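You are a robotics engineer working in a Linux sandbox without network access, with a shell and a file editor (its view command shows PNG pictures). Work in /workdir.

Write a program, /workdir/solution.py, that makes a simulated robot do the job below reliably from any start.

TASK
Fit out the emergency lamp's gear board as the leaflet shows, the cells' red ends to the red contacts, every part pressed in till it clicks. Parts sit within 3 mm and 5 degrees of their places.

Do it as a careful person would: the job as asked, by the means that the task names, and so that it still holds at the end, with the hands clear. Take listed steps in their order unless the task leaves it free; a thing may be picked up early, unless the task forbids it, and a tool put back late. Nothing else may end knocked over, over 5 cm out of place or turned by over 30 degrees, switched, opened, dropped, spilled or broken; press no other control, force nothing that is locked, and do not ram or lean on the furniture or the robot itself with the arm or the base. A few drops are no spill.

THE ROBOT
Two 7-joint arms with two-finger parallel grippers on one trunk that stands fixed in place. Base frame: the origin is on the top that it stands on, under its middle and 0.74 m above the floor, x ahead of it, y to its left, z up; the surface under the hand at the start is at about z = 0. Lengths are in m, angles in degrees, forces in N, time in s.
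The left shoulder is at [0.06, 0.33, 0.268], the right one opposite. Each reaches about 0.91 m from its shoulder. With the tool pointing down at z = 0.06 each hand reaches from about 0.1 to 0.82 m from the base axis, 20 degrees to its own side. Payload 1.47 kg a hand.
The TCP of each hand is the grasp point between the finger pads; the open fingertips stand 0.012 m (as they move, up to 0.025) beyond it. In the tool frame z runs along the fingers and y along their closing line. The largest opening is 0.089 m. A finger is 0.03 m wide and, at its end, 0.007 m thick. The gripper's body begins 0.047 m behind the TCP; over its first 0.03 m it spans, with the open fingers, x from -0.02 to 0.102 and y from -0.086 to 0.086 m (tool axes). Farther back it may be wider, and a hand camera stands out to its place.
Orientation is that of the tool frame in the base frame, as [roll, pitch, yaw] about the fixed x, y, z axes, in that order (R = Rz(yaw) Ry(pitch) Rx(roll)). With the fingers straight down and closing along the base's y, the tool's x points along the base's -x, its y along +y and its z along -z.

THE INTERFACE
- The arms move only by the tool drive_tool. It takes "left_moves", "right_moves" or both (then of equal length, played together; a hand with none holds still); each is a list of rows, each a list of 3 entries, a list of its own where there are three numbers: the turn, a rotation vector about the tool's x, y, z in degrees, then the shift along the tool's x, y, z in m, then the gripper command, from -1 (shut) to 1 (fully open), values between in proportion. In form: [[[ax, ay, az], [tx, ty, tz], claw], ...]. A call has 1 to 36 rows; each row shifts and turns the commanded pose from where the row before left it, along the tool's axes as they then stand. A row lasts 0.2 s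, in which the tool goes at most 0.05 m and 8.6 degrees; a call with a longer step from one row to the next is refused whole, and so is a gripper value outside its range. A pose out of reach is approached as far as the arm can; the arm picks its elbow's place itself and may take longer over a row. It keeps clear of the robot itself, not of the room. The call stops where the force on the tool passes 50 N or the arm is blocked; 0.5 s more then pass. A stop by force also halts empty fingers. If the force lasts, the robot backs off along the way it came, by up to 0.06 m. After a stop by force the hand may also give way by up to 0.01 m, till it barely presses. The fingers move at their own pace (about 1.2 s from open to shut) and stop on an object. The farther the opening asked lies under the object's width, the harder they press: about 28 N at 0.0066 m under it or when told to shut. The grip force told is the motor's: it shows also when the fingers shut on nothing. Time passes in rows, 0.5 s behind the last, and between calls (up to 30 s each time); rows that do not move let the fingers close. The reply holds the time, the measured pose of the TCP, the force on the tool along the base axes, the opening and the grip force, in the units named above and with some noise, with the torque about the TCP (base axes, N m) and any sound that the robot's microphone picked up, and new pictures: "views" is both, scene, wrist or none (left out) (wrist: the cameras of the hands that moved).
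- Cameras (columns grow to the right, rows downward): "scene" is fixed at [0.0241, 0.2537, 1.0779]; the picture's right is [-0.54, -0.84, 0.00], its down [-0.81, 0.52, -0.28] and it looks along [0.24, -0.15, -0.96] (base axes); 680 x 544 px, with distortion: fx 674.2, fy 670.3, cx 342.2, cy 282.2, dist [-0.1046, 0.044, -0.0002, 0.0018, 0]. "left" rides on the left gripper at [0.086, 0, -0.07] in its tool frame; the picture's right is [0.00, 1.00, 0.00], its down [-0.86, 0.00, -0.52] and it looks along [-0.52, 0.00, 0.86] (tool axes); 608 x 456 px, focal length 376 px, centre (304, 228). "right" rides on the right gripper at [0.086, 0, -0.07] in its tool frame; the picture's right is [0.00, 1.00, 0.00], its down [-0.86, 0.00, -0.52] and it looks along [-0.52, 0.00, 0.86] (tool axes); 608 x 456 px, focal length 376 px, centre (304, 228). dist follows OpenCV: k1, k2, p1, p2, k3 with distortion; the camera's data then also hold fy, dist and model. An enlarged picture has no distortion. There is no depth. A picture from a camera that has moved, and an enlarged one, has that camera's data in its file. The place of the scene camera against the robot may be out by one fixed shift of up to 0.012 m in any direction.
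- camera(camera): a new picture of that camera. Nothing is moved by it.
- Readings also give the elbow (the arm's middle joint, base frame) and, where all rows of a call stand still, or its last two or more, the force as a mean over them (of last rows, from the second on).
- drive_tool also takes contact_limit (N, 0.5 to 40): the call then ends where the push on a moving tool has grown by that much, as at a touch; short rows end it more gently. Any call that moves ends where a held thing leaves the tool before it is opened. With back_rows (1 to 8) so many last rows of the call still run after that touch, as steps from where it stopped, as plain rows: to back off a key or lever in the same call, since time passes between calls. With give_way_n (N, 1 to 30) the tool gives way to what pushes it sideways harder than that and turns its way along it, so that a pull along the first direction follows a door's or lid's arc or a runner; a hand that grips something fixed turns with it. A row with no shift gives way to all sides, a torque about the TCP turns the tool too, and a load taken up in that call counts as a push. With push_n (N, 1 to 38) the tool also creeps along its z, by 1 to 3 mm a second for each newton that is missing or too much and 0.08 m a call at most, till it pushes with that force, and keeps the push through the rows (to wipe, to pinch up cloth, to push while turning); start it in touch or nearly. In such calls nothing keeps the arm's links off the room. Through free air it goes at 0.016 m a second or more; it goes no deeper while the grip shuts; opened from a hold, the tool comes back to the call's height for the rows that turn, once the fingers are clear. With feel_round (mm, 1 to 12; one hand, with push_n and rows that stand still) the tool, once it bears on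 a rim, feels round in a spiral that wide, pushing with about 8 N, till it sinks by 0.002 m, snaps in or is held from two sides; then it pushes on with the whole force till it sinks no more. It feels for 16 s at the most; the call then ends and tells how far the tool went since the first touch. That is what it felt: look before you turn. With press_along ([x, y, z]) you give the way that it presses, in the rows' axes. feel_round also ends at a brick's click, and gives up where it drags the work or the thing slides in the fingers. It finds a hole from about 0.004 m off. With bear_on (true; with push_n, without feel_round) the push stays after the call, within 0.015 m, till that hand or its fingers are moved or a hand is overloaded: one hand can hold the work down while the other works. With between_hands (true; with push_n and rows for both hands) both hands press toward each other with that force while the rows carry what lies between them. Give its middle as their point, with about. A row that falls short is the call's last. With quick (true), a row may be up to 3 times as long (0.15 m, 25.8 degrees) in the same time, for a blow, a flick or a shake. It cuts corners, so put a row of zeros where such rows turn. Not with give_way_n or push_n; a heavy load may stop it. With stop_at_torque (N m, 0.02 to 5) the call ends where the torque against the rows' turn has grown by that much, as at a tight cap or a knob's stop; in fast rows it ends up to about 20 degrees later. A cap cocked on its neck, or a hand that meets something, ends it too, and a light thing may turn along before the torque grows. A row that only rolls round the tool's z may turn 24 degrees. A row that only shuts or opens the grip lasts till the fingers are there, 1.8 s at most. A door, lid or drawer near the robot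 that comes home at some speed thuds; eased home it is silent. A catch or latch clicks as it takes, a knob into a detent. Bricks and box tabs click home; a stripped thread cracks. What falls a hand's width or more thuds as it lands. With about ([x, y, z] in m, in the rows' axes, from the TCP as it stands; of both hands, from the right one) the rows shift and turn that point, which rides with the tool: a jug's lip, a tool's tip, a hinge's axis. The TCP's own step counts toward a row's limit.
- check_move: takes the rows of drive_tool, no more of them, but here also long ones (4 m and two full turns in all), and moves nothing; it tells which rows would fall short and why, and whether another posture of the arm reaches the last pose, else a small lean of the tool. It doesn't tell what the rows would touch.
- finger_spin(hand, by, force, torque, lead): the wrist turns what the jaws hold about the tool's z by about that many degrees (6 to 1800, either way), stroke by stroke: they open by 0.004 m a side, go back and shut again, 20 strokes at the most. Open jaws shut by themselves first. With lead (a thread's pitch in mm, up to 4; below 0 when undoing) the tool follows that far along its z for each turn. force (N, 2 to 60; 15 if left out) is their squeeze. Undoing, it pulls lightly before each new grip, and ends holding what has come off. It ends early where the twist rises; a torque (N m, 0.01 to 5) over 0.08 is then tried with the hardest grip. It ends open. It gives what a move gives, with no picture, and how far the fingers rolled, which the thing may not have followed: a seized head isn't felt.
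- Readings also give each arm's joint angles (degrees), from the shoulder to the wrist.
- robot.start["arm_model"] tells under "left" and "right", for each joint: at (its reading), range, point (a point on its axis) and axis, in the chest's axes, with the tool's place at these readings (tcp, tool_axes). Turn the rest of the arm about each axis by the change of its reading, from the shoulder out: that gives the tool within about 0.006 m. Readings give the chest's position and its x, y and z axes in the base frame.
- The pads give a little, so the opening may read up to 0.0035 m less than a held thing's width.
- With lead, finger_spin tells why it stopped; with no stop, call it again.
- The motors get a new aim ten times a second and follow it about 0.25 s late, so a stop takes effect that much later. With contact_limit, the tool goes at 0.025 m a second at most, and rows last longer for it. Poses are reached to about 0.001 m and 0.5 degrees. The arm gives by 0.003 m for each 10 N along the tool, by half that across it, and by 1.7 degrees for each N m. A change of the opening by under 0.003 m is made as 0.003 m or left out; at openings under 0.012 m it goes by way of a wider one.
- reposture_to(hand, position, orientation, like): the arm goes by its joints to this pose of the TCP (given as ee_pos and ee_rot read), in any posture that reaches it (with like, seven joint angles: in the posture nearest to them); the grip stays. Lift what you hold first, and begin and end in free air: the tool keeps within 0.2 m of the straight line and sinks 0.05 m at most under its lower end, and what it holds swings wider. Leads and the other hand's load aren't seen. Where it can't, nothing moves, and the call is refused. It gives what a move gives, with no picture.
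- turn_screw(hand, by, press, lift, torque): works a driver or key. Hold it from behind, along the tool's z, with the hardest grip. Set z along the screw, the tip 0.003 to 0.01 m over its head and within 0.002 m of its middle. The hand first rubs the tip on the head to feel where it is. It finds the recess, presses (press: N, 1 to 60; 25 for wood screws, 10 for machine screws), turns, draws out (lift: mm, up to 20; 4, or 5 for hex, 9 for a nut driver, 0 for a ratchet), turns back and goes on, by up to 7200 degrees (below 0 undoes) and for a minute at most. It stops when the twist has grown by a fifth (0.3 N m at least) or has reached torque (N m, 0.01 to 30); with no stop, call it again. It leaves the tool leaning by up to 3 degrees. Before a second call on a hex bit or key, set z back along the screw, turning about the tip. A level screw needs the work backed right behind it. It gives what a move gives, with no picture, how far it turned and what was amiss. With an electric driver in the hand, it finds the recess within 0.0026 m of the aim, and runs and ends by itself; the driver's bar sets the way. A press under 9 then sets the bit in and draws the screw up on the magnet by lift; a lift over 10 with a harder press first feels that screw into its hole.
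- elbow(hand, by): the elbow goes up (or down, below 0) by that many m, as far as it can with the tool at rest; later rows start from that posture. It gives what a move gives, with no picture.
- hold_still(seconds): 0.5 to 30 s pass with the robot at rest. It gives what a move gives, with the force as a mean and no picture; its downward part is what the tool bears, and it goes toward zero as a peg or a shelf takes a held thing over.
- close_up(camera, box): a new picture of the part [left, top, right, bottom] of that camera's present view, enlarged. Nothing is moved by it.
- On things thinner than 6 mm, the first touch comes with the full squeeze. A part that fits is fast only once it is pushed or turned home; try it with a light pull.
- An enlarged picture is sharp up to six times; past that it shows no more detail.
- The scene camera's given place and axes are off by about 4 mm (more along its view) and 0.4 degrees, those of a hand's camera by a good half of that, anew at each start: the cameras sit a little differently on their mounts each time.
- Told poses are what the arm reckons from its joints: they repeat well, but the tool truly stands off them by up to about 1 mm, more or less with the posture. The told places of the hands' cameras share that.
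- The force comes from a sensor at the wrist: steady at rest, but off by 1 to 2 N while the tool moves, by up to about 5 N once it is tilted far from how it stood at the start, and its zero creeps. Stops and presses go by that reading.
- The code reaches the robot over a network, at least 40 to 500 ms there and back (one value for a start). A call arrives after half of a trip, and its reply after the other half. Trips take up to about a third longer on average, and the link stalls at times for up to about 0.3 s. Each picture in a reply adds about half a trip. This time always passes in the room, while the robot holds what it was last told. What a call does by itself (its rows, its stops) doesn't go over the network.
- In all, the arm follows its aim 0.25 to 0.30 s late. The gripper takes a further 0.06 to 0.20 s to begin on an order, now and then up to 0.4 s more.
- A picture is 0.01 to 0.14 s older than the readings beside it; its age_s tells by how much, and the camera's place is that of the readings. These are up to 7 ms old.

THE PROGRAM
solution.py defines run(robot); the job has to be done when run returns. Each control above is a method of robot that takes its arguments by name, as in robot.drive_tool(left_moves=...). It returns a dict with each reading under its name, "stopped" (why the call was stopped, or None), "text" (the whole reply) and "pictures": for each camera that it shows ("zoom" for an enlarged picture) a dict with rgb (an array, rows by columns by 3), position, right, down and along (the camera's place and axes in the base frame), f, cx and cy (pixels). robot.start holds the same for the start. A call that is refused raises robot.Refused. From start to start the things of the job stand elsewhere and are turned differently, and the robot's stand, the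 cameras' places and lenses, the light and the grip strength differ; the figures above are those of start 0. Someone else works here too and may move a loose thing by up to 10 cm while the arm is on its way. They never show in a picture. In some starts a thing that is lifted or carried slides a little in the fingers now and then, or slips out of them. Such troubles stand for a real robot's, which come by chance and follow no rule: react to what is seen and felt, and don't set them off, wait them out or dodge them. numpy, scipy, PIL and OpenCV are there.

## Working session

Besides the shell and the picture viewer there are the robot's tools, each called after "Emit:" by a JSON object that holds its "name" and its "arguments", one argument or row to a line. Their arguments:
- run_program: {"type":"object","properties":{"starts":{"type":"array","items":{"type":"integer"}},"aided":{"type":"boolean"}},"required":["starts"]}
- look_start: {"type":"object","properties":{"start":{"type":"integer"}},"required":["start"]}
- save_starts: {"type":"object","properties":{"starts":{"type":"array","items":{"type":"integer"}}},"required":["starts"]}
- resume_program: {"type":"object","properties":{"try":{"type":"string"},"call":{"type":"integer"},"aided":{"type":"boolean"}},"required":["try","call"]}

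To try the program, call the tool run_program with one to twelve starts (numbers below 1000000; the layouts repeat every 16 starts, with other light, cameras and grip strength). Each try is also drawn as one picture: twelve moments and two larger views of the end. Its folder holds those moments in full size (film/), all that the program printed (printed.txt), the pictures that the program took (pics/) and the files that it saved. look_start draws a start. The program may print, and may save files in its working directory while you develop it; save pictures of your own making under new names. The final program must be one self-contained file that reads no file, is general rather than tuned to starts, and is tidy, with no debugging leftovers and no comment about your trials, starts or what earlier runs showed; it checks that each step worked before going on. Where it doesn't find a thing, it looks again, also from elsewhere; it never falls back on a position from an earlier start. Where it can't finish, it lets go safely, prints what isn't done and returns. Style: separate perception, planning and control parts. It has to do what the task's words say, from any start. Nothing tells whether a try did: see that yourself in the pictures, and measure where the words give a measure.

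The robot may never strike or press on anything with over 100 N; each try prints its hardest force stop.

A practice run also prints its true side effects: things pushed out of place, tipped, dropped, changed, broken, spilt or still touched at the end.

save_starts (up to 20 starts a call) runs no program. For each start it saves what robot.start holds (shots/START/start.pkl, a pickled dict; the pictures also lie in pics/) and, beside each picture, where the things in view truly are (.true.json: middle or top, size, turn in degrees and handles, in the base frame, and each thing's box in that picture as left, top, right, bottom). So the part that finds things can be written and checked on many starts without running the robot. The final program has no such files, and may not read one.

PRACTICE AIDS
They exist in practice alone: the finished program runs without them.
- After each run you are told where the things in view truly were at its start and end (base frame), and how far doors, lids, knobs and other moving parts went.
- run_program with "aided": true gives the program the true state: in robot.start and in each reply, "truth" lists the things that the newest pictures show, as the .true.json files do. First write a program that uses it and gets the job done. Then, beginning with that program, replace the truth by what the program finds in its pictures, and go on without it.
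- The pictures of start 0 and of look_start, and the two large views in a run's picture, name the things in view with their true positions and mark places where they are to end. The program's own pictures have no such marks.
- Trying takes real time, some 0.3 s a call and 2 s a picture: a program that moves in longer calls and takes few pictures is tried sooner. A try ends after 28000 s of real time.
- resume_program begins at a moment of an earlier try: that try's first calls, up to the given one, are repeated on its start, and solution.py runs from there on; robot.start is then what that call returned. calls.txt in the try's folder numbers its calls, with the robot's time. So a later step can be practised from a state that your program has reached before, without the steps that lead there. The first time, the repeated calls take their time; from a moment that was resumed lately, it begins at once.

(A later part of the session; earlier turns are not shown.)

Emit:
{"name": "run_program", "arguments": {
  "starts": [19,20,25,28,30,31,5,6,7,18,24,16],
  "aided": true
}}

```text
start 19: the program crashed; ended at 517 s after 370 calls; force stops 0; side effects: none; picture: runs/027_start19/film.png
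truly, at the start (base frame, m): gear board middle [0.278, -0.071, 0.022], turned 116.0 degrees; charger module middle [0.326, -0.474, 0.019], turned -115.0 degrees; plug-in relay middle [0.374, -0.37, 0.019], turned -114.0 degrees; plug-in relay middle [0.252, -0.468, 0.019], turned -116.0 degrees; mains fuse middle [0.31, -0.347, 0.016], turned -112.0 degrees; battery fuse middle [0.218, -0.384, 0.016], turned -118.0 degrees; narrow terminal block middle [0.189, -0.441, 0.015], turned -111.0 degrees; medium terminal block middle [0.279, -0.408, 0.015], turned -119.0 degrees; wide terminal block middle [0.246, -0.318, 0.015], turned -110.0 degrees; battery cell middle [0.26, 0.169, 0.013], turned -24.0 degrees; battery cell middle [0.132, 0.229, 0.009], turned -143.0 degrees; battery cell middle [0.423, 0.13, 0.009], turned 178.0 degrees; cell clamp bar middle [0.333, 0.254, 0.005], turned -86.0 degrees; test button cap middle [0.07, 0.068, 0.007], turned 157.0 degrees; leaflet middle [0.587, -0.078, 0.133], turned -87.0 degrees; component tray middle [0.281, -0.404, 0.006], turned -115.0 degrees
truly, at the end (base frame, m): gear board middle [0.278, -0.072, 0.022], turned 116.0 degrees; charger module middle [0.234, -0.08, 0.026], turned -64.0 degrees; plug-in relay middle [0.211, -0.031, 0.026], turned -64.0 degrees; plug-in relay middle [0.195, 0.001, 0.026], turned -64.0 degrees; mains fuse middle [0.278, -0.072, 0.023], turned -64.0 degrees; battery fuse middle [0.256, -0.027, 0.023], turned 116.0 degrees; narrow terminal block middle [0.189, -0.441, 0.015], turned -111.0 degrees; medium terminal block middle [0.279, -0.408, 0.015], turned -119.0 degrees; wide terminal block middle [0.246, -0.318, 0.015], turned -110.0 degrees; battery cell middle [0.311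, -0.139, 0.024], turned 116.0 degrees; battery cell middle [0.339, -0.126, 0.024], turned 116.0 degrees; cell clamp bar middle [0.311, -0.139, 0.038], turned -64.0 degrees; test button cap middle [0.104, 0.025, 0.007], turned 151.0 degrees; cell rack middle [0.302, 0.172, 0.005], turned -92.0 degrees
version v055422
calls 371 real 746 cpu 39 home 9
button cap: it is not between the fingers.
Traceback (most recent call last):
  File "solution.py", line 8, in run
    rec.run(robot, sol)
    ~~~~~~~^^^^^^^^^^^^
  File "/workdir/dev/rec.py", line 36, in run
    try: sol.run(R)
         ~~~~~~~^^^
  File "/workdir/dev/v055422.py", line 2327, in run
    Job(robot).run()
    ~~~~~~~~~~~~~~^^
  File "/workdir/dev/v055422.py", line 1993, in run
    if not self.do_step(seat):
           ~~~~~~~~~~~~^^^^^^
  File "/workdir/dev/v055422.py", line 2018, in do_step
    self.bring(seat)
    ~~~~~~~~~~^^^^^^
  File "/workdir/dev/v055422.py", line 2110, in bring
    transfer = self.line_up(seat, fallen)
  File "/workdir/dev/v055422.py", line 2176, in line_up
    self.bench.mirages += [expected] * (expected.trust < 0.6)
                          ~~~~~~~~~~~^~~~~~~~~~~~~~~~~~~~~~~~
TypeError: can't multiply sequence by non-int of type 'numpy.bool'

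start 20: the program ran to its end; ended at 841 s after 394 calls; force stops 0; side effects: none; picture: runs/027_start20/film.png
truly, at the start (base frame, m): gear board middle [0.341, 0.061, 0.022], turned -89.0 degrees; charger module middle [0.335, -0.299, 0.019], turned -102.0 degrees; plug-in relay middle [0.359, -0.186, 0.019], turned -101.0 degrees; plug-in relay middle [0.261, -0.308, 0.019], turned -104.0 degrees; mains fuse middle [0.291, -0.178, 0.016], turned -100.0 degrees; battery fuse middle [0.21, -0.234, 0.016], turned -105.0 degrees; narrow terminal block middle [0.194, -0.296, 0.015], turned -98.0 degrees; medium terminal block middle [0.275, -0.244, 0.015], turned -107.0 degrees; wide terminal block middle [0.223, -0.163, 0.015], turned -97.0 degrees; battery cell middle [0.158, 0.038, 0.009], turned 90.0 degrees; battery cell middle [0.463, 0.267, 0.009], turned 9.0 degrees; battery cell middle [0.461, 0.426, 0.009], turned 19.0 degrees; cell clamp bar middle [0.271, 0.375, 0.005], turned -61.0 degrees; test button cap middle [0.146, 0.313, 0.007], turned 6.0 degrees; leaflet middle [0.594, -0.074, 0.133], turned -90.0 degrees; component tray middle [0.276, -0.24, 0.006], turned -102.0 degrees
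truly, at the end (base frame, m): gear board middle [0.341, 0.061, 0.022], turned -89.0 degrees; charger module middle [0.384, 0.05, 0.026], turned -89.0 degrees; plug-in relay middle [0.386, -0.04, 0.026], turned -89.0 degrees; plug-in relay middle [0.385, -0.004, 0.026], turned -89.0 degrees; mains fuse middle [0.341, 0.061, 0.023], turned -89.0 degrees; battery fuse middle [0.342, 0.011, 0.023], turned -88.0 degrees; narrow terminal block middle [0.194, -0.296, 0.015], turned -98.0 degrees; medium terminal block middle [0.275, -0.244, 0.015], turned -107.0 degrees; wide terminal block middle [0.223, -0.163, 0.015], turned -97.0 degrees; battery cell middle [0.308, 0.135, 0.025], turned -89.0 degrees; battery cell middle [0.37, 0.137, 0.024], turned -89.0 degrees; battery cell middle [0.339, 0.136, 0.024], turned -88.0 degrees; cell clamp bar middle [0.339, 0.136, 0.038], turned -88.0 degrees; test button cap middle [0.146, 0.313, 0.007], turned 6.0 degrees; cell rack middle [0.31, 0.265, 0.005], turned -90.0 degrees
version v055422
calls 395 real 1324 cpu 328 home 9
button cap: the left arm refused a move. | button cap: the left arm refused a move. | button cap: the left arm refused a move. | button cap: the left arm refused a move. | button cap: the left arm refused a move. | button cap: the left arm fell short. | button cap: the left arm fell short. | button cap: the left arm fell short. | button cap: the left arm fell short. | button cap: the left arm fell short. | button cap: the left arm fell short. | button cap: the left arm fell short. | button cap: the left arm fell short. | button cap: the left arm fell short. | button cap: the left arm fell short. | button cap: the left arm fell short. | button cap: the left arm fell short. | button cap: the l

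start 25: the program ran to its end; ended at 887 s after 508 calls; force stops 0; side effects: none; picture: runs/027_start25/film.png
truly, at the start (base frame, m): gear board middle [0.209, 0.081, 0.022], turned -172.0 degrees; charger module middle [0.334, -0.342, 0.019], turned -124.0 degrees; plug-in relay middle [0.397, -0.246, 0.019], turned -123.0 degrees; plug-in relay middle [0.262, -0.324, 0.019], turned -125.0 degrees; mains fuse middle [0.337, -0.214, 0.016], turned -121.0 degrees; battery fuse middle [0.241, -0.236, 0.016], turned -127.0 degrees; medium terminal block middle [0.298, -0.269, 0.015], turned -128.0 degrees; wide terminal block middle [0.279, -0.175, 0.015], turned -119.0 degrees; battery cell middle [0.433, 0.004, 0.009], turned -145.0 degrees; battery cell middle [0.482, 0.238, 0.009], turned -66.0 degrees; battery cell middle [0.181, 0.405, 0.009], turned 19.0 degrees; cell clamp bar middle [0.418, 0.12, 0.005], turned -51.0 degrees; test button cap middle [0.276, 0.416, 0.007], turned -75.0 degrees; component tray middle [0.3, -0.266, 0.006], turned -124.0 degrees; leaflet middle [0.598, -0.072, 0.133], turned -88.0 degrees; cell rack middle [0.31, 0.265, 0.005], turned -90.0 degrees
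truly, at the end (base frame, m): gear board middle [0.208, 0.081, 0.022], turned -172.0 degrees; charger module middle [0.202, 0.037, 0.026], turned 8.0 degrees; plug-in relay middle [0.149, 0.03, 0.026], turned -173.0 degrees; plug-in relay middle [0.113, 0.025, 0.026], turned -173.0 degrees; mains fuse middle [0.208, 0.081, 0.023], turned 8.0 degrees; battery fuse middle [0.159, 0.074, 0.023], turned -172.0 degrees; narrow terminal block middle [0.107, 0.111, 0.022], turned -173.0 degrees; medium terminal block middle [0.201, 0.123, 0.022], turned 8.0 degrees; wide terminal block middle [0.152, 0.117, 0.022], turned 8.0 degrees; battery cell middle [0.287, 0.06, 0.025], turned -172.0 degrees; cell clamp bar middle [0.283, 0.091, 0.038], turned 8.0 degrees; test button cap middle [0.112, 0.068, 0.024], turned -82.0 degrees
version v055422
calls 509 real 1178 cpu 43 home 13

start 28: the program ran to its end; ended at 785 s after 400 calls; force stops 0; side effects: none; picture: runs/027_start28/film.png
truly, at the start (base frame, m): gear board middle [0.204, -0.056, 0.022], turned 64.0 degrees; charger module middle [0.373, -0.394, 0.019], turned -83.0 degrees; plug-in relay middle [0.36, -0.28, 0.019], turned -83.0 degrees; plug-in relay middle [0.307, -0.427, 0.019], turned -85.0 degrees; mains fuse middle [0.293, -0.294, 0.016], turned -81.0 degrees; battery fuse middle [0.234, -0.373, 0.016], turned -87.0 degrees; narrow terminal block middle [0.239, -0.437, 0.015], turned -80.0 degrees; medium terminal block middle [0.299, -0.361, 0.015], turned -88.0 degrees; wide terminal block middle [0.224, -0.302, 0.015], turned -78.0 degrees; battery cell middle [0.41, -0.001, 0.009], turned -177.0 degrees; battery cell middle [0.388, -0.105, 0.009], turned -175.0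 degrees; battery cell middle [0.359, 0.027, 0.009], turned -23.0 degrees; cell clamp bar middle [0.358, 0.364, 0.005], turned -9.0 degrees; test button cap middle [0.118, 0.259, 0.007], turned 3.0 degrees; component tray middle [0.299, -0.357, 0.006], turned -83.0 degrees; leaflet middle [0.579, -0.128, 0.133], turned -92.0 degrees
truly, at the end (base frame, m): gear board middle [0.204, -0.056, 0.022], turned 64.0 degrees; charger module middle [0.171, -0.027, 0.026], turned 64.0 degrees; plug-in relay middle [0.195, 0.022, 0.026], turned 64.0 degrees; plug-in relay middle [0.21, 0.054, 0.026], turned 64.0 degrees; mains fuse middle [0.204, -0.056, 0.023], turned 64.0 degrees; battery fuse middle [0.226, -0.011, 0.023], turned -116.0 degrees; narrow terminal block middle [0.239, -0.437, 0.015], turned -80.0 degrees; medium terminal block middle [0.299, -0.361, 0.015], turned -88.0 degrees; wide terminal block middle [0.224, -0.302, 0.015], turned -78.0 degrees; battery cell middle [0.199, -0.137, 0.024], turned 64.0 degrees; battery cell middle [0.143, -0.11, 0.024], turned 64.0 degrees; battery cell middle [0.171, -0.124, 0.024], turned 64.0 degrees; cell clamp bar middle [0.171, -0.124, 0.038], turned -116.0 degrees; test button cap middle [0.118, 0.259, 0.007], turned 3.0 degrees
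version v055422
calls 401 real 1198 cpu 272 home 9
button cap: no grasp reaches it. | button cap: the left arm fell short. | button cap: the left arm refused a move. | button cap: the left arm fell short. | button cap: the left arm fell short. | button cap: the left arm fell short. | button cap: the left arm fell short. | button cap: the left arm fell short. | button cap: the left arm fell short. | button cap: the left arm fell short. | button cap: the left arm fell short. | button cap: the left arm fell short. | button cap: the left arm fell short. | button cap: the left arm fell short. | button cap: the left arm fell short. | button cap: the left arm fell short. | button cap: the left arm fell short. | button cap: the left arm fell short.

start 30: the program ran to its end; ended at 603 s after 459 calls; force stops 0; side effects: none; picture: runs/027_start30/film.png
truly, at the start (base frame, m): gear board middle [0.38, 0.031, 0.022], turned -96.0 degrees; charger module middle [0.394, -0.312, 0.019], turned -92.0 degrees; plug-in relay middle [0.399, -0.197, 0.019], turned -91.0 degrees; plug-in relay middle [0.323, -0.334, 0.019], turned -94.0 degrees; mains fuse middle [0.33, -0.2, 0.016], turned -90.0 degrees; battery fuse middle [0.26, -0.27, 0.016], turned -95.0 degrees; narrow terminal block middle [0.255, -0.333, 0.015], turned -88.0 degrees; medium terminal block middle [0.326, -0.268, 0.015], turned -97.0 degrees; wide terminal block middle [0.261, -0.198, 0.015], turned -87.0 degrees; battery cell middle [0.47, 0.228, 0.009], turned -12.0 degrees; battery cell middle [0.176, 0.024, 0.009], turned -2.0 degrees; cell clamp bar middle [0.471, 0.34, 0.005], turned -93.0 degrees; test button cap middle [0.306, 0.433, 0.007], turned 9.0 degrees;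 component tray middle [0.326, -0.264, 0.006], turned -92.0 degrees; cell rack middle [0.31, 0.265, 0.005], turned -90.0 degrees; leaflet middle [0.608, -0.036, 0.133], turned -90.0 degrees
truly, at the end (base frame, m): gear board middle [0.38, 0.031, 0.022], turned -96.0 degrees; charger module middle [0.421, 0.015, 0.026], turned -96.0 degrees; plug-in relay middle [0.416, -0.039, 0.026], turned -96.0 degrees; plug-in relay middle [0.412, -0.075, 0.026], turned -96.0 degrees; mains fuse middle [0.38, 0.031, 0.023], turned -96.0 degrees; battery fuse middle [0.375, -0.018, 0.023], turned -96.0 degrees; narrow terminal block middle [0.327, -0.06, 0.022], turned -96.0 degrees; medium terminal block middle [0.337, 0.034, 0.022], turned -96.0 degrees; wide terminal block middle [0.332, -0.015, 0.022], turned -96.0 degrees; battery cell middle [0.419, 0.103, 0.025], turned -96.0 degrees; battery cell middle [0.388, 0.106, 0.025], turned -96.0 degrees; battery cell middle [0.357, 0.109, 0.024], turned -96.0 degrees; cell clamp bar middle [0.388, 0.106, 0.038], turned -96.0 degrees; test button cap middle [0.369, -0.065, 0.024], turned -71.0 degrees
version v055422
calls 460 real 856 cpu 35 home 13

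start 31: the program crashed; ended at 158 s after 95 calls; force stops 0; side effects: none; picture: runs/027_start31/film.png
truly, at the start (base frame, m): gear board middle [0.199, 0.157, 0.022], turned 7.0 degrees; charger module middle [0.405, -0.169, 0.019], turned -93.0 degrees; plug-in relay middle [0.411, -0.054, 0.019], turned -93.0 degrees; plug-in relay middle [0.333, -0.189, 0.019], turned -95.0 degrees; mains fuse middle [0.343, -0.056, 0.016], turned -91.0 degrees; battery fuse middle [0.271, -0.124, 0.016], turned -97.0 degrees; narrow terminal block middle [0.265, -0.187, 0.015], turned -90.0 degrees; medium terminal block middle [0.337, -0.124, 0.015], turned -98.0 degrees; wide terminal block middle [0.273, -0.052, 0.015], turned -88.0 degrees; battery cell middle [0.427, 0.444, 0.009], turned -82.0 degrees; battery cell middle [0.303, 0.298, 0.009], turned 3.0 degrees; battery cell middle [0.357, 0.583, 0.009], turned 26.0 degrees; cell clamp bar middle [0.158, 0.533, 0.005], turned -106.0 degrees; test button cap middle [0.409, 0.257, 0.007], turned 78.0 degrees; cell rack middle [0.31, 0.365, 0.005], turned -90.0 degrees; leaflet middle [0.593, 0.111, 0.133], turned -86.0 degrees
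truly, at the end (base frame, m): gear board middle [0.2, 0.157, 0.022], turned 7.0 degrees; charger module middle [0.405, -0.169, 0.019], turned -93.0 degrees; plug-in relay middle [0.411, -0.054, 0.019], turned -93.0 degrees; plug-in relay middle [0.333, -0.189, 0.019], turned -95.0 degrees; mains fuse middle [0.343, -0.056, 0.016], turned -91.0 degrees; battery fuse middle [0.271, -0.124, 0.016], turned -97.0 degrees; narrow terminal block middle [0.265, -0.187, 0.015], turned -90.0 degrees; medium terminal block middle [0.337, -0.124, 0.015], turned -98.0 degrees; wide terminal block middle [0.273, -0.052, 0.015], turned -88.0 degrees; battery cell middle [0.129, 0.117, 0.025], turned 7.0 degrees; battery cell middle [0.332, 0.5, 0.009], turned 29.0 degrees; cell clamp bar middle [0.158, 0.533, 0.005], turned -106.0 degrees; test button cap middle [0.409, 0.257, 0.007], turned 78.0 degrees; cell rack middle [0.31, 0.365, 0.005], turned -90.0 degrees
version v055422
calls 96 real 210 cpu 21 home 2
cell: it is not between the fingers.
Traceback (most recent call last):
  File "solution.py", line 8, in run
    rec.run(robot, sol)
    ~~~~~~~^^^^^^^^^^^^
  File "/workdir/dev/rec.py", line 36, in run
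    try: sol.run(R)
         ~~~~~~~^^^
  File "/workdir/dev/v055422.py", line 2327, in run
    Job(robot).run()
    ~~~~~~~~~~~~~~^^
  File "/workdir/dev/v055422.py", line 1993, in run
    if not self.do_step(seat):
           ~~~~~~~~~~~~^^^^^^
  File "/workdir/dev/v055422.py", line 2018, in do_step
    self.bring(seat)
    ~~~~~~~~~~^^^^^^
  File "/workdir/dev/v055422.py", line 2110, in bring
    transfer = self.line_up(seat, fallen)
  File "/workdir/dev/v055422.py", line 2176, in line_up
    self.bench.mirages += [expected] * (expected.trust < 0.6)
                          ~~~~~~~~~~~^~~~~~~~~~~~~~~~~~~~~~~~
TypeError: can't multiply sequence by non-int of type 'numpy.bool'

start 5: the program crashed; ended at 125 s after 74 calls; force stops 0; side effects: none; picture: runs/027_start5/film.png
truly, at the start (base frame, m): gear board middle [0.258, -0.061, 0.022], turned 82.0 degrees; charger module middle [0.334, -0.387, 0.019], turned -78.0 degrees; plug-in relay middle [0.31, -0.274, 0.019], turned -77.0 degrees; plug-in relay middle [0.27, -0.426, 0.019], turned -80.0 degrees; mains fuse middle [0.245, -0.294, 0.016], turned -76.0 degrees; battery fuse middle [0.193, -0.378, 0.016], turned -81.0 degrees; narrow terminal block middle [0.204, -0.441, 0.015], turned -74.0 degrees; medium terminal block middle [0.257, -0.361, 0.015], turned -83.0 degrees; wide terminal block middle [0.176, -0.308, 0.015], turned -73.0 degrees; battery cell middle [0.42, 0.024, 0.009], turned 80.0 degrees; battery cell middle [0.477, 0.306, 0.009], turned 162.0 degrees; battery cell middle [0.21, 0.137, 0.011], turned -4.0 degrees; cell clamp bar middle [0.209, 0.275, 0.005], turned -59.0 degrees; test button cap middle [0.443, 0.088, 0.007], turned 176.0 degrees; leaflet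 middle [0.586, 0.016, 0.133], turned -85.0 degrees; reflector cup middle [0.337, -0.89, 0.021], turned -90.0 degrees
truly, at the end (base frame, m): gear board middle [0.258, -0.061, 0.022], turned 82.0 degrees; charger module middle [0.334, -0.387, 0.019], turned -78.0 degrees; plug-in relay middle [0.31, -0.274, 0.019], turned -77.0 degrees; plug-in relay middle [0.27, -0.426, 0.019], turned -80.0 degrees; mains fuse middle [0.245, -0.294, 0.016], turned -76.0 degrees; battery fuse middle [0.193, -0.378, 0.016], turned -81.0 degrees; medium terminal block middle [0.257, -0.361, 0.015], turned -83.0 degrees; wide terminal block middle [0.176, -0.308, 0.015], turned -73.0 degrees; battery cell middle [0.394, -0.05, 0.009], turned 79.0 degrees; battery cell middle [0.477, 0.306, 0.009], turned 162.0 degrees; battery cell middle [0.216, -0.131, 0.025], turned 81.0 degrees; cell clamp bar middle [0.209, 0.275, 0.005], turned -59.0 degrees; test button cap middle [0.443, 0.088, 0.007], turned 176.0 degrees; leaflet middle [0.586, 0.016, 0.133], turned -85.0 degrees; cell rack middle [0.31, 0.165, 0.005], turned -90.0 degrees; component tray middle [0.256, -0.357, 0.006], turned -78.0 degrees
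version v055422
calls 75 real 169 cpu 17 home 1
cell: it is not between the fingers.
Traceback (most recent call last):
  File "solution.py", line 8, in run
    rec.run(robot, sol)
    ~~~~~~~^^^^^^^^^^^^
  File "/workdir/dev/rec.py", line 36, in run
    try: sol.run(R)
         ~~~~~~~^^^
  File "/workdir/dev/v055422.py", line 2327, in run
    Job(robot).run()
    ~~~~~~~~~~~~~~^^
  File "/workdir/dev/v055422.py", line 1993, in run
    if not self.do_step(seat):
           ~~~~~~~~~~~~^^^^^^
  File "/workdir/dev/v055422.py", line 2018, in do_step
    self.bring(seat)
    ~~~~~~~~~~^^^^^^
  File "/workdir/dev/v055422.py", line 2110, in bring
    transfer = self.line_up(seat, fallen)
  File "/workdir/dev/v055422.py", line 2176, in line_up
    self.bench.mirages += [expected] * (expected.trust < 0.6)
                          ~~~~~~~~~~~^~~~~~~~~~~~~~~~~~~~~~~~
TypeError: can't multiply sequence by non-int of type 'numpy.bool'

start 6: the program crashed; ended at 130 s after 79 calls; force stops 0; side effects: none; picture: runs/027_start6/film.png
truly, at the start (base frame, m): gear board middle [0.327, 0.125, 0.022], turned -100.0 degrees; charger module middle [0.387, -0.206, 0.019], turned -63.0 degrees; plug-in relay middle [0.335, -0.104, 0.019], turned -62.0 degrees; plug-in relay middle [0.336, -0.26, 0.019], turned -65.0 degrees; mains fuse middle [0.277, -0.14, 0.016], turned -61.0 degrees; battery fuse middle [0.249, -0.235, 0.016], turned -66.0 degrees; medium terminal block middle [0.306, -0.202, 0.015], turned -68.0 degrees; wide terminal block middle [0.215, -0.172, 0.015], turned -58.0 degrees; battery cell middle [0.115, 0.175, 0.009], turned -150.0 degrees; battery cell middle [0.271, 0.387, 0.013], turned -99.0 degrees; battery cell middle [0.393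, 0.518, 0.009], turned 129.0 degrees; cell clamp bar middle [0.416, 0.337, 0.005], turned -171.0 degrees; test button cap middle [0.417, 0.593, 0.007], turned 134.0 degrees; component tray middle [0.305, -0.198, 0.006], turned -63.0 degrees; leaflet middle [0.582, 0.109, 0.133], turned -90.0 degrees; cell rack middle [0.241, 0.413, 0.005], turned -72.0 degrees
truly, at the end (base frame, m): gear board middle [0.327, 0.125, 0.022], turned -100.0 degrees; charger module middle [0.387, -0.206, 0.019], turned -63.0 degrees; plug-in relay middle [0.335, -0.104, 0.019], turned -62.0 degrees; plug-in relay middle [0.336, -0.26, 0.019], turned -65.0 degrees; mains fuse middle [0.277, -0.14, 0.016], turned -61.0 degrees; battery fuse middle [0.249, -0.235, 0.016], turned -66.0 degrees; narrow terminal block middle [0.277, -0.293, 0.015], turned -59.0 degrees; medium terminal block middle [0.306, -0.202, 0.015], turned -68.0 degrees; wide terminal block middle [0.215, -0.172, 0.015], turned -58.0 degrees; battery cell middle [0.37, 0.193, 0.024], turned -101.0 degrees; battery cell middle [0.271, 0.387, 0.013], turned -99.0 degrees; battery cell middle [0.449, 0.528, 0.009], turned -177.0 degrees; cell clamp bar middle [0.416, 0.337, 0.005], turned -171.0 degrees; test button cap middle [0.417, 0.593, 0.007], turned 134.0 degrees; cell rack middle [0.241, 0.413, 0.005], turned -72.0 degrees; leaflet middle [0.582, 0.109, 0.133], turned -90.0 degrees
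version v055422
calls 80 real 182 cpu 20 home 1
cell: the fingers didn't get down to it.
Traceback (most recent call last):
  File "solution.py", line 8, in run
    rec.run(robot, sol)
    ~~~~~~~^^^^^^^^^^^^
  File "/workdir/dev/rec.py", line 36, in run
    try: sol.run(R)
         ~~~~~~~^^^
  File "/workdir/dev/v055422.py", line 2327, in run
    Job(robot).run()
    ~~~~~~~~~~~~~~^^
  File "/workdir/dev/v055422.py", line 1993, in run
    if not self.do_step(seat):
           ~~~~~~~~~~~~^^^^^^
  File "/workdir/dev/v055422.py", line 2018, in do_step
    self.bring(seat)
    ~~~~~~~~~~^^^^^^
  File "/workdir/dev/v055422.py", line 2110, in bring
    transfer = self.line_up(seat, fallen)
  File "/workdir/dev/v055422.py", line 2176, in line_up
    self.bench.mirages += [expected] * (expected.trust < 0.6)
                          ~~~~~~~~~~~^~~~~~~~~~~~~~~~~~~~~~~~
TypeError: can't multiply sequence by non-int of type 'numpy.bool'

start 7: the program ran to its end; ended at 871 s after 525 calls; force stops 0; side effects: none; picture: runs/027_start7/film.png
truly, at the start (base frame, m): gear board middle [0.337, -0.028, 0.022], turned -10.0 degrees; charger module middle [0.357, -0.405, 0.019], turned -106.0 degrees; plug-in relay middle [0.389, -0.294, 0.019], turned -105.0 degrees; plug-in relay middle [0.283, -0.409, 0.019], turned -108.0 degrees; mains fuse middle [0.322, -0.281, 0.016], turned -104.0 degrees; battery fuse middle [0.237, -0.331, 0.016], turned -109.0 degrees; narrow terminal block middle [0.217, -0.392, 0.015], turned -102.0 degrees; medium terminal block middle [0.301, -0.346, 0.015], turned -111.0 degrees; wide terminal block middle [0.255, -0.262, 0.015], turned -101.0 degrees; battery cell middle [0.097, 0.13, 0.009], turned -141.0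 degrees; battery cell middle [0.319, 0.329, 0.009], turned 3.0 degrees; battery cell middle [0.16, 0.224, 0.009], turned 45.0 degrees; cell clamp bar middle [0.342, 0.432, 0.005], turned 119.0 degrees; test button cap middle [0.171, 0.021, 0.007], turned 148.0 degrees; cell rack middle [0.31, 0.165, 0.005], turned -90.0 degrees; leaflet middle [0.599, -0.081, 0.133], turned -88.0 degrees
truly, at the end (base frame, m): gear board middle [0.337, -0.027, 0.022], turned -10.0 degrees; charger module middle [0.356, 0.013, 0.026], turned -10.0 degrees; plug-in relay middle [0.41, 0.004, 0.026], turned -10.0 degrees; plug-in relay middle [0.445, -0.003, 0.026], turned -10.0 degrees; mains fuse middle [0.337, -0.027, 0.023], turned -10.0 degrees; battery fuse middle [0.387, -0.036, 0.023], turned -10.0 degrees; narrow terminal block middle [0.425, -0.086, 0.022], turned -10.0 degrees; medium terminal block middle [0.332, -0.07, 0.022], turned -10.0 degrees; wide terminal block middle [0.38, -0.079, 0.022], turned -10.0 degrees; battery cell middle [0.269, 0.016, 0.024], turned -10.0 degrees; battery cell middle [0.263, -0.015, 0.024], turned -10.0 degrees; battery cell middle [0.258, -0.045, 0.025], turned -10.0 degrees; cell clamp bar middle [0.263, -0.015, 0.038], turned -10.0 degrees; test button cap middle [0.433, -0.044, 0.025], turned 153.0 degrees
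version v055422
calls 526 real 1173 cpu 53 home 13
charger module: the right arm refused a move. | charger module: the right arm refused a move. | charger module: the right arm refused a move. | charger module: the right arm refused a move. | charger module: the right arm refused a move. | charger module: the left arm refused a move. | charger module: the left arm refused a move. | charger module: the right arm refused a move.

start 18: the program crashed; ended at 877 s after 548 calls; force stops 0; side effects: none; picture: runs/027_start18/film.png
truly, at the start (base frame, m): gear board middle [0.214, 0.065, 0.022], turned 135.0 degrees; charger module middle [0.355, -0.317, 0.019], turned -82.0 degrees; plug-in relay middle [0.338, -0.203, 0.019], turned -81.0 degrees; plug-in relay middle [0.289, -0.351, 0.019], turned -83.0 degrees; mains fuse middle [0.272, -0.218, 0.016], turned -79.0 degrees; battery fuse middle [0.215, -0.299, 0.016], turned -85.0 degrees; narrow terminal block middle [0.222, -0.363, 0.015], turned -78.0 degrees; medium terminal block middle [0.28, -0.286, 0.015], turned -86.0 degrees; wide terminal block middle [0.203, -0.228, 0.015], turned -77.0 degrees; battery cell middle [0.434, 0.069, 0.009], turned -62.0 degrees; battery cell middle [0.483, 0.322, 0.009], turned 75.0 degrees; battery cell middle [0.459, 0.202, 0.009], turned 133.0 degrees; cell clamp bar middle [0.241, 0.524, 0.005], turned 53.0 degrees; test button cap middle [0.308, 0.41, 0.007], turned 15.0 degrees; leaflet middle [0.607, -0.009, 0.133], turned -92.0 degrees; cell rack middle [0.322, 0.312, 0.005], turned -93.0 degrees
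truly, at the end (base frame, m): gear board middle [0.214, 0.065, 0.022], turned 135.0 degrees; charger module middle [0.175, 0.043, 0.026], turned -45.0 degrees; plug-in relay middle [0.137, 0.081, 0.026], turned -45.0 degrees; plug-in relay middle [0.111, 0.106, 0.026], turned -45.0 degrees; mains fuse middle [0.214, 0.065, 0.023], turned -45.0 degrees; battery fuse middle [0.179, 0.1, 0.023], turned -45.0 degrees; narrow terminal block middle [0.169, 0.183, 0.022], turned -45.0 degrees; medium terminal block middle [0.243, 0.097, 0.022], turned -45.0 degrees; wide terminal block middle [0.208, 0.131, 0.022], turned -45.0 degrees; battery cell middle [0.267, 0.012, 0.024], turned 135.0 degrees; battery cell middle [0.245, -0.01, 0.024], turned 135.0 degrees; battery cell middle [0.289, 0.034, 0.024], turned 135.0 degrees; cell clamp bar middle [0.267, 0.012, 0.038], turned -45.0 degrees; test button cap middle [0.145, 0.133, 0.024], turned -59.0 degrees; component tray middle [0.279, -0.282, 0.006], turned -82.0 degrees; leaflet middle [0.607, -0.009, 0.133], turned -92.0 degrees
version v055422
calls 549 real 1309 cpu 75 home 12
narrow terminal block: it is not in its seat. | narrow terminal block: no grasp reaches it. | narrow terminal block: no grasp reaches it. | narrow terminal block: no grasp reaches it.
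Traceback (most recent call last):
  File "solution.py", line 8, in run
    rec.run(robot, sol)
    ~~~~~~~^^^^^^^^^^^^
  File "/workdir/dev/rec.py", line 36, in run
    try: sol.run(R)
         ~~~~~~~^^^
  File "/workdir/dev/v055422.py", line 2327, in run
    Job(robot).run()
    ~~~~~~~~~~~~~~^^
  File "/workdir/dev/v055422.py", line 1993, in run
    if not self.do_step(seat):
           ~~~~~~~~~~~~^^^^^^
  File "/workdir/dev/v055422.py", line 2018, in do_step
    self.bring(seat)
    ~~~~~~~~~~^^^^^^
  File "/workdir/dev/v055422.py", line 2110, in bring
    transfer = self.line_up(seat, fallen)
  File "/workdir/dev/v055422.py", line 2176, in line_up
    self.bench.mirages += [expected] * (expected.trust < 0.6)
                          ~~~~~~~~~~~^~~~~~~~~~~~~~~~~~~~~~~~
TypeError: can't multiply sequence by non-int of type 'numpy.bool'

start 24: the program ran to its end; ended at 685 s after 493 calls; force stops 0; side effects: none; picture: runs/027_start24/film.png
truly, at the start (base frame, m): gear board middle [0.277, 0.041, 0.022], turned -106.0 degrees; charger module middle [0.367, -0.281, 0.019], turned -83.0 degrees; plug-in relay middle [0.353, -0.167, 0.019], turned -82.0 degrees; plug-in relay middle [0.301, -0.315, 0.019], turned -84.0 degrees; mains fuse middle [0.286, -0.181, 0.016], turned -80.0 degrees; battery fuse middle [0.228, -0.262, 0.016], turned -86.0 degrees; narrow terminal block middle [0.234, -0.325, 0.015], turned -79.0 degrees; medium terminal block middle [0.293, -0.249, 0.015], turned -87.0 degrees; wide terminal block middle [0.216, -0.19, 0.015], turned -78.0 degrees; battery cell middle [0.189, 0.295, 0.009], turned -132.0 degrees; battery cell middle [0.239, 0.508, 0.009], turned -26.0 degrees; battery cell middle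 [0.09, 0.112, 0.009], turned -99.0 degrees; cell clamp bar middle [0.474, 0.388, 0.005], turned -90.0 degrees; test button cap middle [0.422, 0.144, 0.007], turned 15.0 degrees; leaflet middle [0.556, 0.023, 0.133], turned -88.0 degrees; cell rack middle [0.327, 0.255, 0.005], turned -91.0 degrees
truly, at the end (base frame, m): gear board middle [0.198, 0.04, 0.022], turned -104.0 degrees; charger module middle [0.237, 0.018, 0.026], turned -104.0 degrees; plug-in relay middle [0.223, -0.034, 0.026], turned -104.0 degrees; plug-in relay middle [0.215, -0.069, 0.026], turned -104.0 degrees; mains fuse middle [0.198, 0.04, 0.023], turned -104.0 degrees; battery fuse middle [0.186, -0.008, 0.023], turned -104.0 degrees; narrow terminal block middle [0.133, -0.043, 0.022], turned -104.0 degrees; medium terminal block middle [0.156, 0.049, 0.022], turned -104.0 degrees; wide terminal block middle [0.144, 0.001, 0.022], turned -104.0 degrees; battery cell middle [0.186, 0.121, 0.025], turned -104.0 degrees; battery cell middle [0.216, 0.113, 0.024], turned -104.0 degrees; battery cell middle [0.246, 0.106, 0.024], turned -104.0 degrees; cell clamp bar middle [0.216, 0.113, 0.038], turned -104.0 degrees; test button cap middle [0.174, -0.054, 0.024], turned 2.0 degrees
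version v055422
calls 494 real 972 cpu 49 home 13
cell: the views of the board don't agree. | cell: no grasp reaches it.

start 16: the program ran to its end; ended at 873 s after 493 calls; force stops 0; side effects: none; picture: runs/027_start16/film.png
truly, at the start (base frame, m): gear board middle [0.282, 0.155, 0.022], turned -32.0 degrees; charger module middle [0.358, -0.206, 0.019], turned -83.0 degrees; plug-in relay middle [0.344, -0.092, 0.019], turned -82.0 degrees; plug-in relay middle [0.292, -0.239, 0.019], turned -84.0 degrees; mains fuse middle [0.277, -0.106, 0.016], turned -80.0 degrees; battery fuse middle [0.218, -0.186, 0.016], turned -86.0 degrees; narrow terminal block middle [0.225, -0.25, 0.015], turned -79.0 degrees; medium terminal block middle [0.283, -0.174, 0.015], turned -87.0 degrees; wide terminal block middle [0.207, -0.115, 0.015], turned -78.0 degrees; battery cell middle [0.527, 0.346, 0.009], turned 45.0 degrees; battery cell middle [0.463, 0.426, 0.009], turned -81.0 degrees; leaflet middle [0.574, 0.082, 0.133], turned -87.0 degrees; cell rack middle [0.289, 0.353, 0.005], turned -93.0 degrees; component tray middle [0.283, -0.17, 0.006], turned -83.0 degrees
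truly, at the end (base frame, m): gear board middle [0.282, 0.155, 0.022], turned -32.0 degrees; charger module middle [0.315, 0.185, 0.026], turned -32.0 degrees; plug-in relay middle [0.361, 0.156, 0.026], turned -32.0 degrees; plug-in relay middle [0.391, 0.137, 0.026], turned -33.0 degrees; mains fuse middle [0.282, 0.155, 0.023], turned -32.0 degrees; battery fuse middle [0.324, 0.128, 0.023], turned -32.0 degrees; narrow terminal block middle [0.341, 0.067, 0.022], turned -32.0 degrees; medium terminal block middle [0.261, 0.118, 0.022], turned -32.0 degrees; wide terminal block middle [0.302, 0.092, 0.022], turned -32.0 degrees; battery cell middle [0.235, 0.221, 0.025], turned -32.0 degrees; battery cell middle [0.219, 0.195, 0.024], turned -32.0 degrees; battery cell middle [0.202, 0.169, 0.024], turned -32.0 degrees; cell clamp bar middle [0.219, 0.195, 0.038], turned 148.0 degrees; test button cap middle [0.364, 0.103, 0.024], turned 133.0 degrees
version v055422
calls 494 real 1191 cpu 44 home 13
cell: it slipped out of the fingers.
```

```bash
cd /workdir/runs; grep -n -A45 "9\. The" 027_start20/notes.txt | cut -c1-330 | head -70; grep -A30 "9\. The" 027_start28/notes.txt | cut -c1-330
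```

```text
111:9. The battery fuse is home.
112-   350 plan left [145. 313.   7.] [ 14. -33.  -0. 169.  -1.  74.  -0.] 9.4
113-   353 plan left [147. 314.   7.] [105.  56. -85. 150.  31. 100. 135.] 11.8
114-Setback with the button cap: the left arm refused a move.
115-   357 at
116-   357 plan left [147. 314.   7.] [106.  71. -85. 149.  36. 108. 125.] 11.4
117-Setback with the button cap: the left arm refused a move.
118-   359 at
119-   359 plan left [147. 314.   7.] [103.  35. -84. 152.  20.  91. 151.] 11.3
120-Setback with the button cap: the left arm refused a move.
121-   360 at
122-   360 plan left [147. 314.   7.] [107.  86. -85. 147.  40. 116. 115.] 11.4
123-Setback with the button cap: the left arm refused a move.
124-   362 at
125-   362 plan left [147. 314.   7.] [ 12. -34.   2. 169.  -0.  74.  -2.] 9.3
126-   367 plan left [147. 313.   7.] [102.  23. -85. 152.  14.  88. 161.] 12.1
127-Setback with the button cap: the left arm refused a move.
128-   370 at
129-   370 plan left [147. 313.   7.] [ 11. -34.   2. 170.   0.  74.  -2.] 9.0
130-   374 pick left [146.9 313.4   7.1] -119 0 0.62 lean -30 cost 7.8 False
131-   377 short 
132-Setback with the button cap: the left arm fell short.
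133-   377 at
134-   377 plan left [147. 313.   7.] [ 23. -34.  -0. 170.  -4.  74.  -5.] 10.1
135-   378 short 
136-Setback with the button cap: the left arm fell short.
137-   378 at
138-   378 plan left [147. 313.   7.] [ 23. -34.  -0. 170.  -4.  74.  -5.] 10.1
139-   379 short 
140-Setback with the button cap: the left arm fell short.
141-   379 at
142-   379 plan left [147. 313.   7.] [ 23. -34.  -0. 170.  -4.  74.  -5.] 10.1
143-   380 short 
144-Setback with the button cap: the left arm fell short.
145-   380 at
146-   380 plan left [147. 313.   7.] [ 23. -34.  -0. 170.  -4.  74.  -5.] 10.1
147-   381 short 
148-Setback with the button cap: the left arm fell short.
149-   381 at
150-   381 plan left [147. 313.   7.] [ 23. -34.  -0. 170.  -4.  74.  -5.] 10.1
151-   382 short 
152-Setback with the button cap: the left arm fell short.
153-   382 at
154-   382 plan left [147. 313.   7.] [ 23. -34.  -0. 170.  -4.  74.  -5.] 10.1
155-   383 short 
156-Setback with the button cap: the left arm fell short.
9. The battery fuse is home.
Setback with the button cap: no grasp reaches it.
   342 at
   345 search left []
   347 search left []
   353 search right []
   356 search right [('butt', 1.0)]
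   356 plan left [119. 258.   7.] [127.  61. -85. 148.  36. 107. 137.] 11.3
   364 pick left [118.3 259.1  10. ] 60 0 0.96 lean 60 cost 8.8 False
   366 short 
Setback with the button cap: the left arm fell short.
   366 at
   366 plan left [118. 259.  10.] [ 39. -34.  19. 169.   7.  74. -11.] 7.2
   371 plan left [119. 258.   8.] [127.  48. -84. 150.  31. 100. 145.] 14.5
Setback with the button cap: the left arm refused a move.
   375 at
   375 plan left [119. 258.   8.] [ 29. -33.  11. 169.   9.  74.   0.] 8.5
   378 pick left [119.2 258.4   7.8] -124 0 0.61 lean -30 cost 7.5 True
   381 short 
Setback with the button cap: the left arm fell short.
   381 at
   381 plan left [119. 258.   8.] [ 25. -39.  37. 168.  16.  76. -22.] 8.2
   382 short 
Setback with the button cap: the left arm fell short.
   382 at
   382 plan left [119. 258.   8.] [ 25. -39.  37. 168.  16.  76. -22.] 8.2
   383 short 
Setback with the button cap: the left arm fell short.
   383 at
   383 plan left [119. 258.   8.] [ 25. -39.  37. 168.  16.  76. -22.] 8.2
   384 short 
```

```bash
cd /workdir/runs && grep -A32 "^4\. The" 027_start7/notes.txt | cut -c1-200; grep -A50 "^12\. The" 027_start18/notes.txt | cut -c1-200; grep -h calibration 027*/notes.txt | cut -c1-120
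```

```text
4. The clamp bar is home.
   180 search left []
   185 search right []
Setback with the charger module: the right arm refused a move.
   188 at
Setback with the charger module: the right arm refused a move.
   189 at
Setback with the charger module: the right arm refused a move.
   191 at
Setback with the charger module: the right arm refused a move.
   193 at
Setback with the charger module: the right arm refused a move.
   195 at
Setback with the charger module: the left arm refused a move.
   201 at
Setback with the charger module: the left arm refused a move.
   202 at
   205 search left []
Setback with the charger module: the right arm refused a move.
   210 at
   213 search right [('char', 0.8)]
   213 plan right [ 357. -405.   18.] [-13. -18.  -2. 160.  -1.  38. -88.] 1.4
   216 pick right [ 356.8 -404.9   19.2] 74 0 0.91 lean 0 cost -0.4 True
   220 refit 0.99 [ 0.5 -0.2  0.1 -0.1 -0.2  0. ]
   226 refit 0.87 [ 0.6 -0.2 -1.1  0.1 -2.  -0.2]
   229 refit 0.8 [-0.3  0.  -0.2  0.   0.1  0.1]
   229 rival 0.95 [-0.9  0.2 -3.7 -0.   2.3  0.1]
   229 board 0.89 [ 0.2  0.2 -0.1 -0.   0.  -0. ]
   231 touch [-0.1 -0.  -2.  -0.   0.2 -0.2] [0.5 0.2 0.7]
   238 top 1.4
   243 press 1.1 [-0.8 -0.6 18.4] 1
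   246 check 0.99 [ 0.5  0.2 -0.1 -0.3 -0.8  0.1] 0.4 True
5. The charger module is home.
12. The wide terminal block is home.
   452 plan right [ 223. -362.   14.] [ 14. -68. -54. 175. -37.  72.  82.] 4.1
   458 pick right [ 222.  -362.5   15.1] -79 0 0.96 lean -15 cost 2.2 True
   462 refit 1.0 [ 0.  -0.1 -0.1 -0.2 -0.5  0.4]
   469 refit 0.96 [ 0.3 -0.1 -0.6 -0.   0.3  0. ]
   472 refit 1.0 [-0.  0. -0.  0.  0.  0.]
   472 board 0.97 [-0.1 -0.3 -0.1  0.   0.1  0. ]
   474 touch [-1.5 -0.3 -4.5 -0.2 -0.1 -0.1] [ 1.   0.  -0.1]
   476 wiggled [-1.6 -0.3 -4.5 -0.2  0.1 -0. ] [ 1.6 -2.3  1.1]
   478 refit 0.95 [-0.  -0.1 -0.  -0.  -0.1  0. ]
   481 refit 1.0 [ 0.   0.1  0.   0.  -0.1  0. ]
   481 board 0.94 [ 0.  -0.1 -0.1  0.1  0.1 -0. ]
   483 touch [-2.1 -0.9 -4.6 -0.1  0.1 -0.2] [1.1 0.  0.3]
   485 wiggled [-2.  -0.8 -4.4 -0.1  0.2 -0.1] [ 1.6 -2.6  1.7]
   487 refit 0.95 [-0.  -0.1 -0.  -0.   0.   0. ]
   490 refit 0.96 [-0.   0.   0.   0.   0.2  0. ]
   490 board 0.96 [-0.   0.2 -0.1  0.   0.1  0. ]
   492 touch [-2.7 -1.6 -4.7 -0.1 -0.  -0.2] [ 0.6 -0.6 -0.1]
   494 wiggled [-3.  -1.7 -4.8 -0.2  0.1 -0.1] [ 1.3 -2.6  1.3]
   496 refit 0.98 [ 0. -0. -0. -0. -0. -0.]
   499 refit 0.92 [-0.   0.   0.  -0.   0.1 -0. ]
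   499 board 0.97 [ 0.   0.  -0.1  0.1  0.1  0. ]
   501 touch [-3.9 -2.7 -5.5 -0.  -0.1 -0.2] [0.7 0.4 0.9]
   503 wiggled [-4.9 -5.3 -5.1 -0.1 -0.1 -0.2] [ 0.3 -0.7  1.6]
   504 stopped stopped in row 3 (right hand): it sank and bears again, or is held from two sides; the commanded pose is now the measured one 0.0159
   504 felt [-17.2  -7.7   4.4  -0.5  -0.3  -0.1]
   511 top -0.1
   521 press 1.3 [-0.8 -3.1 40.7] 0
   524 check 0.29 [ 1.3 -1.4  0.1 -0.1  0.   0.7] -0.4 False
Setback with the narrow terminal block: it is not in its seat.
   524 at
   532 fallen 0.83 0.24 0.61
   532 found narrow terminal block [176. 164.  22.] None
   534 search right [('narr', 0.4)]
Setback with the narrow terminal block: no grasp reaches it.
   534 at
   537 search right []
   540 search right [('narr', 0.4)]
Setback with the narrow terminal block: no grasp reaches it.
   540 at
   542 search right [('narr', 0.5)]
Setback with the narrow terminal block: no grasp reaches it.
   542 at
   545 search right [('narr', 0.4)]
   545 plan right [253. -51.  15.] [ 55. -13.   1. 155.   0.  38.  10.] 33.7
   548 not there 0.41
   13 calibration 1.2 [ 0.7  0.8  1.2  0.8  0.5  0.1 -0.   0.1  0.  -0.5 -0.3  0. ]
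   58 calibration 1.2 [ 0.5 -0.7  1.2 -0.6  0.1 -0.  -0.  -0.1  0.1 -0.7 -0.1  0. ]
   11 calibration 2.0 [-0.3  0.2 -1.  -0.  -0.2 -0.   0.   0.  -0.1 -0.3 -2.  -0. ]
   57 calibration 1.4 [ 0.1 -1.4 -1.4 -0.5  0.3  0.1 -0.1  0.2 -0.   0.1 -0.8  0. ]
   13 calibration 0.6 [ 0.1  0.1 -0.4 -0.2  0.1  0.   0.  -0.  -0.  -0.5 -0.2  0. ]
   142 calibration 0.8 [-0.5 -0.1 -0.1 -0.6  0.   0.1  0.   0.1 -0.  -0.1 -0.1 -0. ]
   28 calibration 1.6 [ 0.9  0.3 -1.6 -0.7  0.2 -0.1 -0.1  0.  -0.1  0.2 -0.2  0. ]
   106 calibration 0.6 [-0.3 -0.  -0.5 -0.6 -0.2 -0.   0.  -0.  -0.  -0.1 -0.1 -0. ]
   13 calibration 140.0 [-2.5  3.9  2.3  1.5  0.4  0.3 -0.4  3.   0.  -0.1  0.2 -0.2]
   24 calibration 1.7 [ 0.5 -0.8  0.4  1.7  0.5  0.1  0.2 -0.1  0.  -0.5  0.2  0. ]
   119 calibration 1.0 [ 0.1 -0.2 -0.5 -0.9 -1.  -0.3  0.1 -0.  -0.  -0.5  1.  -0. ]
   12 calibration 1.1 [-0.3 -1.1 -0.2 -0.1 -0.4 -0.1  0.  -0.2  0.   0.6  0.3 -0. ]
   171 calibration 1.1 [-0.3 -0.2 -0.5 -1.   0.7  0.3  0.  -0.  -0.  -0.2  0.9 -0. ]
   12 calibration 1.5 [ 0.3 -0.8  1.5 -0.6  0.1  0.   0.  -0.1  0.1  0.2 -0.7  0. ]
   165 calibration 1.2 [-0.4 -0.4 -1.2 -0.5 -0.2 -0.   0.  -0.1 -0.  -0.1  0.9  0. ]
   11 calibration 0.6 [ 0.1  0.6 -0.6 -0.5 -0.4 -0.2 -0.1 -0.  -0.1 -0.4  0.2  0. ]
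   120 calibration 2.2 [ 0.   0.6 -2.2 -0.3 -0.2 -0.1 -0.  -0.  -0.1 -1.2  0.9  0. ]
   15 calibration 1.0 [-0.5 -0.2 -1.  -0.1 -0.5 -0.1 -0.1  0.1 -0.   0.2  0.6 -0. ]
   15 calibration 0.7 [-0.7  0.7  0.4  0.3  0.   0.1  0.1 -0.1  0.   0.1  0.  -0. ]
   58 calibration 0.7 [ 0.5 -0.1 -0.1 -0.5  0.3  0.  -0.  -0.1 -0.   0.1 -0.   0. ]
   16 calibration 1.0 [-0.6  0.1 -0.  -0.2 -0.1  0.  -0.   0.1 -0.  -0.5 -0.3 -0. ]
   61 calibration 1.5 [ 0.   0.6  0.   0.4 -0.6 -0.2  0.  -0.  -0.  -1.5 -0.5 -0. ]
   20 calibration 1.2 [-1.2 -0.   0.2 -0.1 -0.4 -0.   0.2  0.1  0.  -0.1 -0.1 -0. ]
   107 calibration 1.1 [ 0.7  0.3  0.1 -0.1 -0.6 -0.3  0.1  0.  -0.  -0.4 -0.1  0. ]
```

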